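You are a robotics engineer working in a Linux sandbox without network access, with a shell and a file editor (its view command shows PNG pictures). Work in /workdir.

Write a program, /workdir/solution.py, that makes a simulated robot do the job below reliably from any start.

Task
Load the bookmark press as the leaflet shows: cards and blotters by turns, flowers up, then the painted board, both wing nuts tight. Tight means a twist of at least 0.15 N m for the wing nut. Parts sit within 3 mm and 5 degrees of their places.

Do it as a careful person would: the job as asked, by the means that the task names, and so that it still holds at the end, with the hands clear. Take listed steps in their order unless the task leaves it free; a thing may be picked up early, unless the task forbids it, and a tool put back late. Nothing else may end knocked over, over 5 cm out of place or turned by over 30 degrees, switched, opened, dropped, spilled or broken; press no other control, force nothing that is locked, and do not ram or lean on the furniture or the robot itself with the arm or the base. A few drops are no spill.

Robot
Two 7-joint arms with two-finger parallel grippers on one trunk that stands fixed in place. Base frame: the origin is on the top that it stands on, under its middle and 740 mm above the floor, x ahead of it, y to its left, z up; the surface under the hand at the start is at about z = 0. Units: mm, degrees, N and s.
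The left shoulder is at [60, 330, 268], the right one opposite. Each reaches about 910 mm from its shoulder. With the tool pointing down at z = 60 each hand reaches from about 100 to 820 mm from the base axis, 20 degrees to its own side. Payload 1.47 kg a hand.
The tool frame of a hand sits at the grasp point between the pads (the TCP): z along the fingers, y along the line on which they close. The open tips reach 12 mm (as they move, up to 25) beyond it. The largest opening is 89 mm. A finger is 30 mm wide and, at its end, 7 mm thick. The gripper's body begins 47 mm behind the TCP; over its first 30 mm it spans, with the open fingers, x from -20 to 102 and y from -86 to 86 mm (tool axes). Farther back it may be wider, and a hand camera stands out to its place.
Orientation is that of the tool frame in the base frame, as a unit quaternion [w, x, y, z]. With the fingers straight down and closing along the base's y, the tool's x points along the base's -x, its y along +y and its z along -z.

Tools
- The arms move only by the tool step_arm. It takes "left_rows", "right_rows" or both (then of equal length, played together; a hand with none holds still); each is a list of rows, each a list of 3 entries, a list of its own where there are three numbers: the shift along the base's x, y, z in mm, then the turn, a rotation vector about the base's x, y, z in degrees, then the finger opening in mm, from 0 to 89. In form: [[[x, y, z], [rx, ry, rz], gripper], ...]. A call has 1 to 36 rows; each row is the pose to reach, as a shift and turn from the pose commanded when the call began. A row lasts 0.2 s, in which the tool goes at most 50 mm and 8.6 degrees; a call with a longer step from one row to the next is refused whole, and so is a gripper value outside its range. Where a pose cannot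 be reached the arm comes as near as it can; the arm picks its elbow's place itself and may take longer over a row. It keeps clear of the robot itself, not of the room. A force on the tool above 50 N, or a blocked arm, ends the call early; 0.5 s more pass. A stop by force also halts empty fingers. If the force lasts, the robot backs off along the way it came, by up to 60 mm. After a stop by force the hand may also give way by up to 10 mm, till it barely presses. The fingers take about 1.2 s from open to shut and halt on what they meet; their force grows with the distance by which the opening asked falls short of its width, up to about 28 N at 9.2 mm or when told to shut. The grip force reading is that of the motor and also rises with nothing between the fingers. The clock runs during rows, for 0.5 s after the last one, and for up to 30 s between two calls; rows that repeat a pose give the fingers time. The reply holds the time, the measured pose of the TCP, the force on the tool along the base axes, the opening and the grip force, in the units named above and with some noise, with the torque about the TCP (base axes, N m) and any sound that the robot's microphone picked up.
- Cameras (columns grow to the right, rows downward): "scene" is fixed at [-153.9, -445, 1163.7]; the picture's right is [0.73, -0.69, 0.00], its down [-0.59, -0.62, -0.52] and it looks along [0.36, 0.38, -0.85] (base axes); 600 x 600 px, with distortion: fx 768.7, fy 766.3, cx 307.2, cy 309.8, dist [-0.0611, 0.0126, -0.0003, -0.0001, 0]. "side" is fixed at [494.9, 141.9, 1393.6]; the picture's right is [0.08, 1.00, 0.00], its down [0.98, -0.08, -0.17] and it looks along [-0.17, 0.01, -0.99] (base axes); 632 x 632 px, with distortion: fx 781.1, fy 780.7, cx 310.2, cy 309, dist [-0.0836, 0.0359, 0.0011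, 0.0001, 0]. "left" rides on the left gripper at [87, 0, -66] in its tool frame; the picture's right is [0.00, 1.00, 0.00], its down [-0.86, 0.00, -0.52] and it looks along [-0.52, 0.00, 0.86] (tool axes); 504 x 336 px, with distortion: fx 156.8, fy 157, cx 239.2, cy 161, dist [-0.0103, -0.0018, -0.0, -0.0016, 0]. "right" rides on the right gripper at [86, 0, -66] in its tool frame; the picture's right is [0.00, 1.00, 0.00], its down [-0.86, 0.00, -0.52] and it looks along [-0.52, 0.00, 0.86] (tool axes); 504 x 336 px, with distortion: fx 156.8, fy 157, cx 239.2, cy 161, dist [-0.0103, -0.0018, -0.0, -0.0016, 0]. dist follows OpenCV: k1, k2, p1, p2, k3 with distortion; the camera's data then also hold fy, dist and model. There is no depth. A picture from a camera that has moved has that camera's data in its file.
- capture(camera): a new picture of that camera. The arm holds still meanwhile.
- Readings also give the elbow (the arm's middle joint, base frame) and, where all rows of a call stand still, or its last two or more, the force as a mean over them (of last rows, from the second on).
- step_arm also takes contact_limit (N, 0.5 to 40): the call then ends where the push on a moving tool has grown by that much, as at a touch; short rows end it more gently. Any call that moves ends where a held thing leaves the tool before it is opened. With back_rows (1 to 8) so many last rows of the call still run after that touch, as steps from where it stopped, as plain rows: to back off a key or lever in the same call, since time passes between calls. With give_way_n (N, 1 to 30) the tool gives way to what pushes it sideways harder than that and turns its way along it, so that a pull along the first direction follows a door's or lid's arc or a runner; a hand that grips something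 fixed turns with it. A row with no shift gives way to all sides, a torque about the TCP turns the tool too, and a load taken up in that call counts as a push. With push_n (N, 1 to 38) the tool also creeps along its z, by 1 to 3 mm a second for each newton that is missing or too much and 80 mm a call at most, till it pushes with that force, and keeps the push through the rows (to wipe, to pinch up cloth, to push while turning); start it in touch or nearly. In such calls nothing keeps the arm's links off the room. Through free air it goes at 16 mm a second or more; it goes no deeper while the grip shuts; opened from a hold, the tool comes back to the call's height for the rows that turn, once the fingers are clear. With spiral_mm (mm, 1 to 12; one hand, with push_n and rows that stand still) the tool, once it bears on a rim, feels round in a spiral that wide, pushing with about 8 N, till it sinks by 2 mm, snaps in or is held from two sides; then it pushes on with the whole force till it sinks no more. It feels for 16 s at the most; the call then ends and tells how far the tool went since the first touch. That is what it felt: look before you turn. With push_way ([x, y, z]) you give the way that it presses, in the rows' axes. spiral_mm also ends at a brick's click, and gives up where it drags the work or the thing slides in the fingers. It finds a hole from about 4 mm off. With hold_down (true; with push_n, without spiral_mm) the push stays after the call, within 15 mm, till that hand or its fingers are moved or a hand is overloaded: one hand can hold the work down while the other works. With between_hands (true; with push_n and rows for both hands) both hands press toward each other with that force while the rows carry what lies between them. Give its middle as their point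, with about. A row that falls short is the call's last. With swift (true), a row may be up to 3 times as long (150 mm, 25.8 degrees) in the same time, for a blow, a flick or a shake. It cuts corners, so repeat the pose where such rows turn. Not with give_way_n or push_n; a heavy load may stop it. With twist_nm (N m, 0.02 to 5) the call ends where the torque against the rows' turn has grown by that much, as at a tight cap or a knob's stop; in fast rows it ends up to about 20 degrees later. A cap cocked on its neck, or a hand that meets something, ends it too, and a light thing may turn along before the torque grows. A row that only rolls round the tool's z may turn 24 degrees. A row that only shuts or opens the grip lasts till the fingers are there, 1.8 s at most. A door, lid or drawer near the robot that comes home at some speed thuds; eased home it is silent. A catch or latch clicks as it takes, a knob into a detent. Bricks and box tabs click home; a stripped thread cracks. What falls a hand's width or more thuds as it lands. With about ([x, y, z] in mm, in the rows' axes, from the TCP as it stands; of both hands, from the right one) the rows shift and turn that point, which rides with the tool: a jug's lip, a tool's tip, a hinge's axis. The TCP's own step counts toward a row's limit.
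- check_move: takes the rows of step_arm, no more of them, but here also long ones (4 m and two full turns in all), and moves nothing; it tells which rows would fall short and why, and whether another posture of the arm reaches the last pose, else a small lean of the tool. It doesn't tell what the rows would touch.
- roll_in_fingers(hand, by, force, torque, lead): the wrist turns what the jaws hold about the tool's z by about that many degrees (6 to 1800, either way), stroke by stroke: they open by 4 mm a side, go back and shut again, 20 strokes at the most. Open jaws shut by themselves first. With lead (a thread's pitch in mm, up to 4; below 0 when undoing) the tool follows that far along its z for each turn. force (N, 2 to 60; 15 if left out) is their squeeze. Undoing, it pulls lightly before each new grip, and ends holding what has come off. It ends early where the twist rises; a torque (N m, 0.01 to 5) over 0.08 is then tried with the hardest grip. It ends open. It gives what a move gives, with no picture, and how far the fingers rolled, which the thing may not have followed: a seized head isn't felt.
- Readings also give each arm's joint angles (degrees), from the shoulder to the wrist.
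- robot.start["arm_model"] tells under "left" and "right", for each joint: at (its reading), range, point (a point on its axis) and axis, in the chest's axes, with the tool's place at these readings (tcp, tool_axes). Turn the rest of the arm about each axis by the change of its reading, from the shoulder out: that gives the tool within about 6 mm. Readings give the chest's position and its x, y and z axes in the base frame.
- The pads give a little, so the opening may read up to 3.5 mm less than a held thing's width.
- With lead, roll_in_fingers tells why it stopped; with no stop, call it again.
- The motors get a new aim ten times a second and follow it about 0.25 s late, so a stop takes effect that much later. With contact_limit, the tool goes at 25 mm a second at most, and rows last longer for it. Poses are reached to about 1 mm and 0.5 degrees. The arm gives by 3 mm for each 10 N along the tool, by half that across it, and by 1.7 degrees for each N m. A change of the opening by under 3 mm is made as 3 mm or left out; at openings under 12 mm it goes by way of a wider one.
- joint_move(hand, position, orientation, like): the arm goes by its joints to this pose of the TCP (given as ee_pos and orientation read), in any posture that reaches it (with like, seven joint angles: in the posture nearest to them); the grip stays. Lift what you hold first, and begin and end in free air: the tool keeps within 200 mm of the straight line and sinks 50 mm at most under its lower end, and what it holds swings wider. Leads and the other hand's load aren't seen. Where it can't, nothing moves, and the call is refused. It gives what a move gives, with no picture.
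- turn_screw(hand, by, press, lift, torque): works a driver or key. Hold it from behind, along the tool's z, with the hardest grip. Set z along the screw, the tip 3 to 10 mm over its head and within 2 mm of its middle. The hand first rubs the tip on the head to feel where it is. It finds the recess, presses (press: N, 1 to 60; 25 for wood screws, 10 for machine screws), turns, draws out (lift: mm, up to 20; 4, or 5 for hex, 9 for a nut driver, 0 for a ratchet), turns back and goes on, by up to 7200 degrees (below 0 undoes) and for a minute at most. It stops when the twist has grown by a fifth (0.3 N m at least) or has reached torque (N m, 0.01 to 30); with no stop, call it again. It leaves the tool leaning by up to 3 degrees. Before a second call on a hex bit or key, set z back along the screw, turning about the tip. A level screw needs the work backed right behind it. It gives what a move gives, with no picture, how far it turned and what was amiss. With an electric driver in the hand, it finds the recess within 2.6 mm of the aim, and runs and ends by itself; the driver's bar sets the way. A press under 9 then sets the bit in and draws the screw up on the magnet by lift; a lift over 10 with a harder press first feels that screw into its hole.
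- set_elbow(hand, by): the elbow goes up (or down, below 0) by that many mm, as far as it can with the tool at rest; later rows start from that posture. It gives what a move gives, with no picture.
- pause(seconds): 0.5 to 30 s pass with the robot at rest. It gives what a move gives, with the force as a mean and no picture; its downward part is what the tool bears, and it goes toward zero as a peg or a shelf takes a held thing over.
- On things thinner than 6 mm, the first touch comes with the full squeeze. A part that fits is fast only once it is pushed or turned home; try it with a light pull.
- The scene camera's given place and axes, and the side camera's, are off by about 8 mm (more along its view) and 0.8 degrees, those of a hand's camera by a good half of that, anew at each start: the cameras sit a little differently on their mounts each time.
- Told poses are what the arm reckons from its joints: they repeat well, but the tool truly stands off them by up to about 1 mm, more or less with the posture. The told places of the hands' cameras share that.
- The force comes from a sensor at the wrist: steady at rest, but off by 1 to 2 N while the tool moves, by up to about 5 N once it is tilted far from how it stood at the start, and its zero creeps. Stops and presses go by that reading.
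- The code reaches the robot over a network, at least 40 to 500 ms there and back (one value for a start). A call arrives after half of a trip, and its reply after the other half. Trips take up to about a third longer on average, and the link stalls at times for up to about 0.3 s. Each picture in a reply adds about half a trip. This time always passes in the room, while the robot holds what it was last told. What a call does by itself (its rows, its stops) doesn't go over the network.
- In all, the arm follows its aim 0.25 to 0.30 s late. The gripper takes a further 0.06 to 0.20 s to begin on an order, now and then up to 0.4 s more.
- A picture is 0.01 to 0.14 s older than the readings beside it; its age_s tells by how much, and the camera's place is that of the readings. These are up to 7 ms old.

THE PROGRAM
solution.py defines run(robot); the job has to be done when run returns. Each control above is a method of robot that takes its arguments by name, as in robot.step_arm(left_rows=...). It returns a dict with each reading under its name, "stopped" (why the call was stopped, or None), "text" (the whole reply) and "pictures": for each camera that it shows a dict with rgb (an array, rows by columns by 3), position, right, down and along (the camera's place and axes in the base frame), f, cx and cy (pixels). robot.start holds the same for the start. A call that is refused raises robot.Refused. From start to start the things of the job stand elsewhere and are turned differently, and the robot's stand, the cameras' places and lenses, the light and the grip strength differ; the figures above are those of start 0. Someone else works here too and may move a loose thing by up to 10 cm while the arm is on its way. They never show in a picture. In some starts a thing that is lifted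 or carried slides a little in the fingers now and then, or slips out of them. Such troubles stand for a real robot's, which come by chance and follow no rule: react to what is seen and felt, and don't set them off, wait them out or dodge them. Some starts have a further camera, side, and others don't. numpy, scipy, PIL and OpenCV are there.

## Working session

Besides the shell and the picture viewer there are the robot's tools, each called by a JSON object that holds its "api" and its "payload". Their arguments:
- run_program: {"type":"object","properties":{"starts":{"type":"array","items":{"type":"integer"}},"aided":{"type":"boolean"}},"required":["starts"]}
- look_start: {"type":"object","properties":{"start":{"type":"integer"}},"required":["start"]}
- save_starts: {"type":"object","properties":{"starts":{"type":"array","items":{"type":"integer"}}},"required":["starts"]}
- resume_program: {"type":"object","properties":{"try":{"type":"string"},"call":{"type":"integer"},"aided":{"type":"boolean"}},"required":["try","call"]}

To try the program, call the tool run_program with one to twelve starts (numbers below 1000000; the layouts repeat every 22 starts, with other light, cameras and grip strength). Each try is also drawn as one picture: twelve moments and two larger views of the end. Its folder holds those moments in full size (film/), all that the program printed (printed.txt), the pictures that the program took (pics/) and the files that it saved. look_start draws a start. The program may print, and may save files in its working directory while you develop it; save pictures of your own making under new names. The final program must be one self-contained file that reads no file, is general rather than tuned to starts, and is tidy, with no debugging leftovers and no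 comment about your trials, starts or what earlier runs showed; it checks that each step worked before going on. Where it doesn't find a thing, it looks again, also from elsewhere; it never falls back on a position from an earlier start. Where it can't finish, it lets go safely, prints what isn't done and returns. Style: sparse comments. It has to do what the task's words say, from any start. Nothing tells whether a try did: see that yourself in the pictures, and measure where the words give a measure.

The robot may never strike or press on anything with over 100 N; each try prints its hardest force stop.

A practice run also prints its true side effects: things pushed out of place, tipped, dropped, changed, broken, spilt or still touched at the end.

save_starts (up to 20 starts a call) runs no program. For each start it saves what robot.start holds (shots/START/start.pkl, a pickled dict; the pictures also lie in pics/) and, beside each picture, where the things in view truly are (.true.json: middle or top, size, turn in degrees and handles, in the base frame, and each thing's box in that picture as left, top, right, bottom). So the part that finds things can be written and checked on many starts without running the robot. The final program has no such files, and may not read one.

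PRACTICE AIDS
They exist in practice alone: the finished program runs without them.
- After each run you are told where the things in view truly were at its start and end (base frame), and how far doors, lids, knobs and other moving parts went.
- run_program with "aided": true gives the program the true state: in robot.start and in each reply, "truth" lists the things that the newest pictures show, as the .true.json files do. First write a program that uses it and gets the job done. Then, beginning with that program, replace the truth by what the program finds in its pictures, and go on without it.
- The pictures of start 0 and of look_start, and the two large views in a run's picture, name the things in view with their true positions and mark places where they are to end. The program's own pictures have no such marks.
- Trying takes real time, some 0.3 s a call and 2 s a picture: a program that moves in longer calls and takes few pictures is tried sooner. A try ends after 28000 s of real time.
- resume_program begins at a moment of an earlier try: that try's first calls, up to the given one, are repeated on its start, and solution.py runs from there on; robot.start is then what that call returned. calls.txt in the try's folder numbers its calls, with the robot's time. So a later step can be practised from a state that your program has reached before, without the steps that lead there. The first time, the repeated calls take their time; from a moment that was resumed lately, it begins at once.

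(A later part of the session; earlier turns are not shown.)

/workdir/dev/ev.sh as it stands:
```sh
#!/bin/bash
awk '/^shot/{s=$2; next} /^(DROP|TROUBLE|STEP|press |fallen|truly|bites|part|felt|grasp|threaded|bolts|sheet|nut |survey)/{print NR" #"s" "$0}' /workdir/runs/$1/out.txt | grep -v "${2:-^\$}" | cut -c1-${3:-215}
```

```bash
cd /workdir && for s in 0; do echo == $s; dev/ev.sh 030_start$s 'survey\|bolts' | sed -n '/STEP layer 1/,$p' | cut -c1-170; done
```

```text
== 0
149 #25 STEP layer 1 (card) real 253
160 #27 press left 0 [312.25 150.67 14. 83.66 0. 0. ]  ('T', [313.0, 151.0, 25.0], -97.0, 0)
173 #30 sheet [388.07 441.68 22.64 89.94 0.35 -1.6 ] ('T', [389.0, 442.0, 20.0], -90.0, 0)
176 #30 grasp [-4. -0.36 12.8 -0. 0. 1.6 ] [0. 0. 0. 0.21 0.29 0.28 0.28 0.07 0.2 0. 0. 0.08 0.32 0.35 0.35 0.28 0.03 0.01]
188 #32 DROP 1 card 2 [-33.06 -15.04 70.8 23.19 -0.16 -0.02] ('T', [323.0, 121.0, 16.0], -73.0, 0) ('T', [313.0, 151.0, 25.0], -97.0, 0)
189 #32 TROUBLE dropped
208 #35 press left 1 [312.93 151.28 18. 83.72 0. 0. ]  ('T', [313.0, 151.0, 25.0], -97.0, 0)
209 #35 fallen card [-29.57 -14.17 4.62 24.05 -0.48 0.75] 0.31
210 #35 truly ('T', [323.0, 121.0, 16.0], -73.0, 0) ('T', [313.0, 151.0, 25.0], -97.0, 0)
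211 #35 bites [ 4.09 4.01 -33.07 -33.16 -33.11 -33.06 -33.15 3.77 12.62 4.16 4.24 4.32 4.4 4.49 4.57 4.65 4.74 4.93]
214 #35 grasp [ 4.04 0.23 17.28 180. 0. 0.75]
268 #45 press left 1 [315.27 151.1 18. 84.36 0. 0. ]  ('T', [315.0, 151.0, 25.0], -96.0, 0)
283 #45 felt 14.199999999999996
294 #47 press left 0 [314.24 151. 14. 84.47 0. 0. ]  ('T', [315.0, 151.0, 25.0], -96.0, 0)
307 #50 sheet [563.88 541.54 3.77 107.94 0.18 1.97] ('T', [564.0, 541.0, 2.0], -72.0, 0)
310 #50 grasp [-4. -0. 18.53 -0. -0. 0. ] [0. 0. 0. 0. 0. 0. 0. 0. 0. 0. 0. 0. 0. 0. 0. 0. 0. 0.]
325 #53 threaded 0 [-0.35 -0.16 -8.1 -0.26 0.08 0.12] ('T', [315.0, 151.0, 45.0], -96.0, 0) ('T', [315.0, 151.0, 25.0], -96.0, 0)
338 #55 press left 1 [314.58 150.47 18. 84.31 0. 0. ]  ('T', [315.0, 151.0, 25.0], -96.0, 0)
344 #55 felt 18.1
346 #55 STEP layer 2 (daisy) real 557
359 #57 press right 1 [315.12 150.77 18. 83.83 0. 0. ]  ('T', [315.0, 151.0, 25.0], -96.0, 0)
372 #60 sheet [ 292.95 -107.08 20.23 89.71 -0.1 -1.5 ] ('T', [294.0, -108.0, 19.0], -90.0, 0)
375 #60 grasp [ 4. -0.36 13.8 180. -0. -1.5 ] [0.05 0.11 0.18 0.42 0.5 0.5 0.36 0.09 0.1 0.08 0.09 0.09 0.29 0.38 0.4 0.38 0.17 0.29]
387 #62 DROP 2 daisy 2 [ 7.74 -27.94 66.4 -16.31 -0.29 0.22] ('T', [280.0, 144.0, 29.0], -110.0, 20) ('T', [315.0, 151.0, 25.0], -96.0, 0)
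388 #62 TROUBLE dropped
412 #65 fallen daisy [-10.13 34.41 12.72 -13. -11.95 -13.02] 0.62
413 #65 truly ('T', [280.0, 144.0, 29.0], -110.0, 20) ('T', [315.0, 151.0, 25.0], -96.0, 0)
414 #65 bites [ 8. 8. 8. 6.48 -19.64 5.01 -20.53 -19.45 -16.14 8. 8. 8. 8. 8. 8. 8. 8. 11.99]
418 #65 grasp [-4. -0. 13.8 -0. 0. 0. ]
476 #75 press left 1 [315.2 150.64 18. 84.33 0. 0. ]  ('T', [315.0, 151.0, 25.0], -96.0, 0)
496 #77 press left 1 [314.57 150.51 18. 84.35 0. 0. ]  ('T', [315.0, 151.0, 25.0], -96.0, 0)
509 #80 sheet [ 100.91 -115.32 3.44 56.4 0.36 -1.04] ('T', [101.0, -116.0, 1.0], -124.0, 0)
512 #80 grasp [-4. -0. 18.86 0. -0. 0. ] [0. 0. 0. 0. 0. 0. 0. 0. 0.03 0. 0. 0. 0. 0. 0. 0. 0. 0.06]
520 #81 TROUBLE the left hand did not arrive (stopped in row 8 (left hand): the held thing left the tool; the commanded pose is now the measured one)
540 #84 press left 1 [314.76 151.03 18. 84.18 0. 0. ]  ('T', [315.0, 151.0, 25.0], -96.0, 0)
541 #84 fallen daisy [-103.75 59.93 0.55 -7.98 -0.6 -4.13] 0.44
542 #84 truly ('T', [245.0, 54.0, 17.0], -104.0, 5) ('T', [315.0, 151.0, 25.0], -96.0, 0)
543 #84 bites [ 0.95 5.96 5.96 5.96 5.96 5.96 5.96 5.96 9.94 1.03 -7.34 -7.4 -7.29 -7.35 -1.06 -0.96 -0.85 -0.62]
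547 #84 grasp [-24. -0.99 13.76 0. -0. 4.13]
606 #94 press left 1 [315.74 150.77 18. 84.37 0. 0. ]  ('T', [315.0, 151.0, 25.0], -96.0, 0)
626 #96 press left 1 [314.74 150.72 18. 84.38 0. 0. ]  ('T', [315.0, 151.0, 25.0], -96.0, 0)
639 #99 sheet [565.1 556.97 2.92 91.31 0.48 0.11] ('T', [566.0, 557.0, 1.0], -89.0, 0)
643 #99 grasp [-4. -0. 19.38 -0. -0. 0. ] [0. 0. 0. 0. 0. 0. 0. 0. 0. 0. 0. 0. 0. 0. 0. 0. 0. 0.]
651 #100 TROUBLE the left hand did not arrive (stopped in row 16 (left hand): the held thing left the tool; the commanded pose is now the measured one)
674 #103 fallen daisy [ 4.23 -44.39 -4.19 -0.07 0.3 23.1 ] 0.58
675 #103 truly ('T', [359.0, 149.0, 13.0], -96.0, 24) ('T', [315.0, 151.0, 25.0], -96.0, 0)
676 #103 bites [ 1.03 1.08 1.13 1.18 1.23 1.28 -15.85 -15.8 -15.34 0.99 0.95 0.9 0.85 0.8 -16.57 -16.62 -16.6 -16.14]
680 #103 grasp [-44.04 2.89 20.57 0. 0. 0. ]
702 #106 fallen daisy [ 4.26 -41.82 -3.49 0. 0.59 23.56] 0.59
703 #106 truly ('T', [356.0, 149.0, 13.0], -96.0, 25) ('T', [315.0, 151.0, 25.0], -96.0, 0)
704 #106 bites [ 1.38 1.48 1.57 1.66 1.76 1.85 -14.47 -16.94 -16.49 1.31 1.21 1.12 1.02 0.93 -15.87 -18.53 -18.48 -18.03]
705 #106 part [38. -3.74 0. ] [0.27 0.08]
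731 #109 fallen daisy [ 4.68 -41.8 -3.79 -0.1 0.45 23.37] 0.57
732 #109 truly ('T', [356.0, 149.0, 13.0], -96.0, 24) ('T', [315.0, 151.0, 25.0], -96.0, 0)
733 #109 bites [ 1.23 1.3 1.37 1.44 1.52 1.59 -15.07 -17.54 -17.09 1.17 1.1 1.02 0.95 0.88 -16.15 -18.77 -18.73 -18.27]
737 #109 grasp [-4.06 2.93 20.57 -0. 0. -0. ]
759 #112 fallen daisy [ 4.19 -41.08 -4.01 -0.1 0.25 23.73] 0.57
760 #112 truly ('T', [355.0, 149.0, 13.0], -96.0, 25) ('T', [315.0, 151.0, 25.0], -96.0, 0)
761 #112 bites [ 0.89 0.92 0.96 1. 1.04 1.08 -15.24 -17.78 -17.28 0.85 0.81 0.78 0.74 0.7 -15.82 -18.44 -18.42 -17.92]
762 #112 part [38.73 -3.81 0. ] [0.27 0.12]
789 #115 fallen daisy [ 4.31 -42.06 -4.01 -0.05 0.31 23.37] 0.59
790 #115 truly ('T', [356.0, 149.0, 13.0], -96.0, 24) ('T', [315.0, 151.0, 25.0], -96.0, 0)
791 #115 bites [ 1.05 1.1 1.15 1.2 1.25 1.3 -15.46 -17.96 -17.48 1.01 0.96 0.91 0.86 0.81 -16.19 -18.79 -18.77 -18.29]
795 #115 grasp [-44.04 2.92 20.55 0. 0. -0. ]
817 #118 fallen daisy [ 4.38 -40.32 -3.97 -0.08 0.22 23.94] 0.58
818 #118 truly ('T', [355.0, 149.0, 13.0], -96.0, 25) ('T', [314.0, 151.0, 25.0], -96.0, 0)
819 #118 bites [ 0.82 0.85 0.89 0.92 0.96 0.99 -17.66 -17.63 -17.11 0.79 0.75 0.72 0.68 0.65 -15.59 -18.22 -18.2 -17.68]
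820 #118 part [39.49 -3.88 0. ] [0.16 0.3 ]
891 #130 TROUBLE the press is not to be seen
909 #133 fallen daisy [ 4.37 -41.09 -3.71 -0.03 0.42 23.75] 0.57
910 #133 truly ('T', [356.0, 149.0, 13.0], -96.0, 25) ('T', [314.0, 151.0, 25.0], -96.0, 0)
911 #133 bites [ 1.12 1.18 1.25 1.31 1.38 1.45 -14.74 -17.25 -16.77 1.06 1. 0.93 0.86 0.8 -15.73 -18.37 -18.34 -17.86]
917 #133 grasp [-34.05 2.94 20.49 0. -0. 0. ]
941 #136 press left 1 [313.26 151.21 18. 84.19 0. 0. ]  ('T', [314.0, 151.0, 25.0], -96.0, 0)
942 #136 fallen daisy [ 8.64 -97.84 36.1 -23.06 21.02 38.9 ] -1.03
943 #136 truly ('T', [437.0, 147.0, 1.0], -95.0, 0) ('T', [314.0, 151.0, 25.0], -96.0, 0)
993 #146 press left 1 [313.62 151.02 18. 84.28 0. 0. ]  ('T', [314.0, 151.0, 25.0], -96.0, 0)
1015 #148 press right 1 [313.58 151.13 18. 83.93 0. 0. ]  ('T', [314.0, 151.0, 25.0], -96.0, 0)
1029 #151 sheet [437.15 147.7 2.31 84.75 0.14 1.05] ('T', [437.0, 147.0, 1.0], -95.0, 0)
1032 #151 grasp [ 4. 0. 19.99 180. -0. 0. ] [0. 0. 0. 0. 0. 0. 0. 0. 0.02 0. 0. 0. 0. 0. 0. 0. 0. 0.05]
1047 #154 threaded 0 [-0.05 -0.04 -7.83 0.16 0.05 0.13] ('T', [313.0, 151.0, 44.0], -96.0, 0) ('T', [314.0, 151.0, 25.0], -96.0, 0)
1060 #156 press right 2 [312.39 150.67 20.5 83.87 0. 0. ]  ('T', [314.0, 151.0, 25.0], -96.0, 0)
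1061 #156 STEP layer 3 (card) real 1555
1071 #158 press left 2 [312.26 150.59 20.5 84.27 0. 0. ]  ('T', [314.0, 151.0, 25.0], -96.0, 0)
1085 #161 sheet [302.07 441.82 22.32 89.91 0.28 -1.82] ('T', [303.0, 442.0, 20.0], -90.0, 0)
1088 #161 grasp [-4. -0.41 12.79 0. 0. 1.82] [0. 0. 0. 0.22 0.33 0.3 0.3 0.07 0.21 0. 0. 0.13 0.38 0.42 0.46 0.28 0.04 0.05]
1103 #164 DROP 3 card 1 [-5.63 0.81 56.3 -0.39 1.46 -0.08] ('T', [313.0, 151.0, 16.0], -96.0, 0) ('T', [314.0, 151.0, 25.0], -96.0, 0)
1104 #164 TROUBLE dropped
1127 #167 fallen card [ 0.12 47.55 -5. 0.12 -0.21 -24.23] 0.73
1128 #167 truly ('T', [313.0, 151.0, 16.0], -96.0, 0) ('T', [314.0, 151.0, 25.0], -96.0, 0)
1129 #167 bites [ 2.16 2.12 2.09 2.06 2.03 1.99 -13.87 1.93 -13.32 2.18 2.22 2.25 2.28 2.32 2.35 -13.34 2.42 -12.78]
1144 #167 grasp [-3.97 -3.08 19.64 0. -0. 0. ]
1202 #177 TROUBLE the press is not to be seen
1218 #180 fallen card [-0.86 -9.62 4.12 -3.56 0.03 0.42] 0.48
1219 #180 truly ('T', [323.0, 148.0, 16.0], -100.0, 0) ('T', [324.0, 148.0, 25.0], -100.0, 0)
1220 #180 bites [3.91 3.91 3.92 3.92 3.93 3.93 3.94 3.94 3.95 3.91 3.9 3.9 3.89 3.89 3.88 3.88 3.87 3.88]
1224 #180 grasp [-4. 0.13 17.68 0. 0. -0.42]
1245 #183 fallen card [-1.27 -9.41 4.15 -3.33 -0.03 0.38] 0.46
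1246 #183 truly ('T', [323.0, 148.0, 16.0], -100.0, 0) ('T', [324.0, 148.0, 25.0], -100.0, 0)
1247 #183 bites [3.96 3.96 3.95 3.95 3.94 3.94 3.93 3.93 3.93 3.96 3.97 3.97 3.98 3.98 3.99 3.99 4. 4.01]
1248 #183 part [70.24 -7.05 0. ] [0.22 0.65]
1275 #186 fallen card [ -0.79 -47.22 0.55 -4.64 0.86 9.04] 0.61
1276 #186 truly ('T', [358.0, 145.0, 16.0], -101.0, 0) ('T', [357.0, 145.0, 25.0], -101.0, 0)
1277 #186 bites [ 4.94 5.09 5.24 5.38 5.53 5.68 -20.66 -20.51 -20.66 4.82 4.67 4.53 4.38 4.23 4.08 3.36 3.44 4.01]
1280 #186 grasp [ 3.94 0.66 16.98 180. -0. 0. ]
1301 #189 fallen card [ -0.84 -43.57 1.3 -4.28 0.79 8.2 ] 0.61
1302 #189 truly ('T', [354.0, 145.0, 16.0], -100.0, 0) ('T', [354.0, 145.0, 25.0], -100.0, 0)
1303 #189 bites [ 5.26 5.4 5.53 5.67 5.81 5.94 -23.68 -23.55 -23.58 5.15 5.02 4.88 4.74 4.61 3.64 -21.76 -21.69 -21.85]
1306 #189 grasp [ 3.95 0.55 16.65 180. 0. -0. ]
1328 #192 fallen card [ -0.6 -39.99 2.17 -3.72 0.53 7.42] 0.6
1329 #192 truly ('T', [351.0, 146.0, 16.0], -100.0, 0) ('T', [351.0, 146.0, 25.0], -100.0, 0)
1330 #192 bites [ 5.78 5.88 5.97 6.06 6.15 6.24 -23.63 -23.53 -23.54 5.71 5.62 5.53 5.44 5.34 5.25 -21.16 -21.11 -21.25]
1333 #192 grasp [ 3.97 0.43 16.09 180. 0. 0. ]
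1354 #195 fallen card [ -0.46 -37.63 2.4 -3.29 0.67 7.27] 0.58
1355 #195 truly ('T', [349.0, 146.0, 16.0], -99.0, 0) ('T', [349.0, 146.0, 25.0], -99.0, 0)
1356 #195 bites [ 5.9 6.02 6.13 6.25 6.37 6.48 -23.29 -23.18 -23.21 5.81 5.69 5.58 5.46 5.34 5.23 -22.13 -22.06 -22.23]
1362 #195 grasp [ 3.96 0.41 15.99 180. -0. 0. ]
1410 #205 TROUBLE the press is not to be seen
1426 #208 fallen card [ -0.41 -35.33 2.74 -2.95 0.08 7.57] 0.55
1427 #208 truly ('T', [346.0, 146.0, 16.0], -99.0, 0) ('T', [347.0, 146.0, 25.0], -99.0, 0)
1428 #208 bites [ 6.51 6.52 6.54 6.55 6.56 6.58 -23.6 -23.61 -23.53 6.5 6.48 6.47 6.45 6.44 6.43 -20.78 -20.77 -20.85]
1432 #208 grasp [-4. 0.33 15.29 -0. 0. 0. ]
1453 #211 fallen card [ -0.72 -33.85 2.82 -2.35 0.01 7.13] 0.56
1454 #211 truly ('T', [345.0, 146.0, 16.0], -99.0, 0) ('T', [346.0, 146.0, 25.0], -99.0, 0)
1455 #211 bites [ 6.39 6.39 6.39 6.39 6.39 6.4 -23.86 -23.86 -23.8 6.38 6.38 6.38 6.38 6.38 6.38 -23.89 -20.89 -23.83]
1458 #211 grasp [ 4. 0.33 15.42 180. 0. -0. ]
1480 #214 fallen card [ -0.9 -33.36 2.63 -2.29 -0.01 8.27] 0.58
1481 #214 truly ('T', [344.0, 146.0, 16.0], -99.0, 0) ('T', [345.0, 146.0, 25.0], -99.0, 0)
1482 #214 bites [ 6.77 6.77 6.77 6.76 6.76 6.76 -23.42 -23.43 -23.34 6.77 6.78 6.78 6.78 6.78 6.79 -23.39 -20.28 -23.3 ]
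1488 #214 grasp [ 4. 0.32 15.03 180. 0. 0. ]
1511 #217 fallen card [ -0.83 -29.88 2.75 -1.92 -0. 7.49] 0.58
1512 #217 truly ('T', [341.0, 147.0, 16.0], -98.0, 0) ('T', [342.0, 147.0, 25.0], -98.0, 0)
1513 #217 bites [ 6.5 6.5 6.5 6.5 6.5 6.5 -23.74 -23.74 -23.68 6.5 6.5 6.5 6.5 6.5 6.5 -23.73 -23.73 -23.66]
1516 #217 grasp [ 4. 0.33 15.3 180. -0. -0. ]
1537 #220 fallen card [ -0.74 -29.38 2.49 -1.37 -0.01 9.05] 0.55
1538 #220 truly ('T', [340.0, 147.0, 16.0], -98.0, 0) ('T', [341.0, 147.0, 25.0], -98.0, 0)
1539 #220 bites [ 7.03 7.03 7.03 7.03 7.03 7.02 -23.1 -23.1 -23. 7.03 7.04 7.04 7.04 7.04 7.04 -23.07 -23.07 -22.97]
1543 #220 grasp [-4. 0.31 14.77 -0. 0. 0. ]
1564 #223 fallen card [ -0.73 -24.88 3.98 -1.08 -0.01 6.33] 0.44
1565 #223 truly ('T', [337.0, 147.0, 16.0], -98.0, 0) ('T', [337.0, 147.0, 25.0], -98.0, 0)
1566 #223 bites [ 7.14 7.13 7.13 7.13 7.13 7.13 -23.19 -23.19 -23.14 7.14 7.14 7.14 7.14 7.14 7.14 -23.17 -23.17 -23.12]
1571 #223 grasp [ 14. 0.21 14.66 180. 0. 0. ]
1621 #233 TROUBLE the press is not to be seen
1637 #236 fallen card [ -0.75 -19.36 4. -0.39 0. 0.35] 0.48
1638 #236 truly ('T', [334.0, 147.0, 16.0], -97.0, 0) ('T', [335.0, 147.0, 25.0], -97.0, 0)
1639 #236 bites [ 3.83 3.83 3.83 3.83 3.83 3.83 -26.66 3.84 -26.66 3.83 3.83 3.83 3.83 3.83 3.83 -26.67 3.83 -26.67]
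1642 #236 grasp [ 14. 0.11 17.8 180. 0. 0.35]
1663 #239 fallen card [ -0.88 -20.05 4.01 -0.32 0.01 1.26] 0.52
1664 #239 truly ('T', [334.0, 147.0, 16.0], -97.0, 0) ('T', [335.0, 147.0, 25.0], -97.0, 0)
1665 #239 bites [ 3.39 3.39 3.39 3.39 3.39 3.39 -27.1 3.39 -27.1 3.39 3.39 3.38 3.38 3.38 3.38 -27.11 3.38 -27.11]
1666 #239 part [59.65 -5.99 0. ] [0.32 0.49]
1693 #242 fallen card [ -0.67 -30.06 2.34 -1.57 -0.02 9.98] 0.59
1694 #242 truly ('T', [341.0, 146.0, 16.0], -97.0, 0) ('T', [340.0, 147.0, 25.0], -97.0, 0)
1695 #242 bites [ 7.35 7.35 7.35 7.34 7.34 7.34 -22.7 -22.71 -22.59 7.35 7.36 7.36 7.36 7.37 7.37 -22.66 -22.66 -22.54]
1699 #242 grasp [ 4. 0.29 14.45 180. -0. -0. ]
1723 #245 fallen card [ -0.24 -28.31 2.47 -0.47 0.04 9.42] 0.56
1724 #245 truly ('T', [338.0, 146.0, 16.0], -97.0, 0) ('T', [338.0, 147.0, 25.0], -97.0, 0)
1725 #245 bites [ 7.2 7.2 7.21 7.22 7.22 7.23 -22.83 -22.83 -22.72 7.19 7.18 7.18 7.17 7.16 7.16 -22.94 -22.95 -22.83]
1728 #245 grasp [ 4. 0.3 14.61 180. 0. 0. ]
1749 #248 fallen card [ -1.37 -24.1 4. -0.64 0. 3.66] 0.47
1750 #248 truly ('T', [336.0, 146.0, 16.0], -97.0, 0) ('T', [336.0, 147.0, 25.0], -97.0, 0)
1751 #248 bites [ 2.2 2.2 2.2 2.2 2.2 2.2 -28.24 -28.24 -28.24 2.2 2.2 2.2 2.2 2.2 2.2 -28.24 -28.24 -28.24]
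1752 #248 part [55.62 -5.59 0. ] [0.32 0.71]
1778 #251 fallen card [ -0.34 -32.39 2.63 -0.92 -0. 8.23] 0.56
1779 #251 truly ('T', [343.0, 146.0, 16.0], -97.0, 0) ('T', [342.0, 146.0, 25.0], -97.0, 0)
1780 #251 bites [ 6.75 6.75 6.75 6.75 6.75 6.75 -23.44 -23.44 -23.36 6.75 6.75 6.75 6.75 6.75 6.75 -23.43 -23.43 -23.35]
1783 #251 grasp [ 4. 0.33 15.05 180. -0. -0. ]
1837 #261 TROUBLE the press is not to be seen
```

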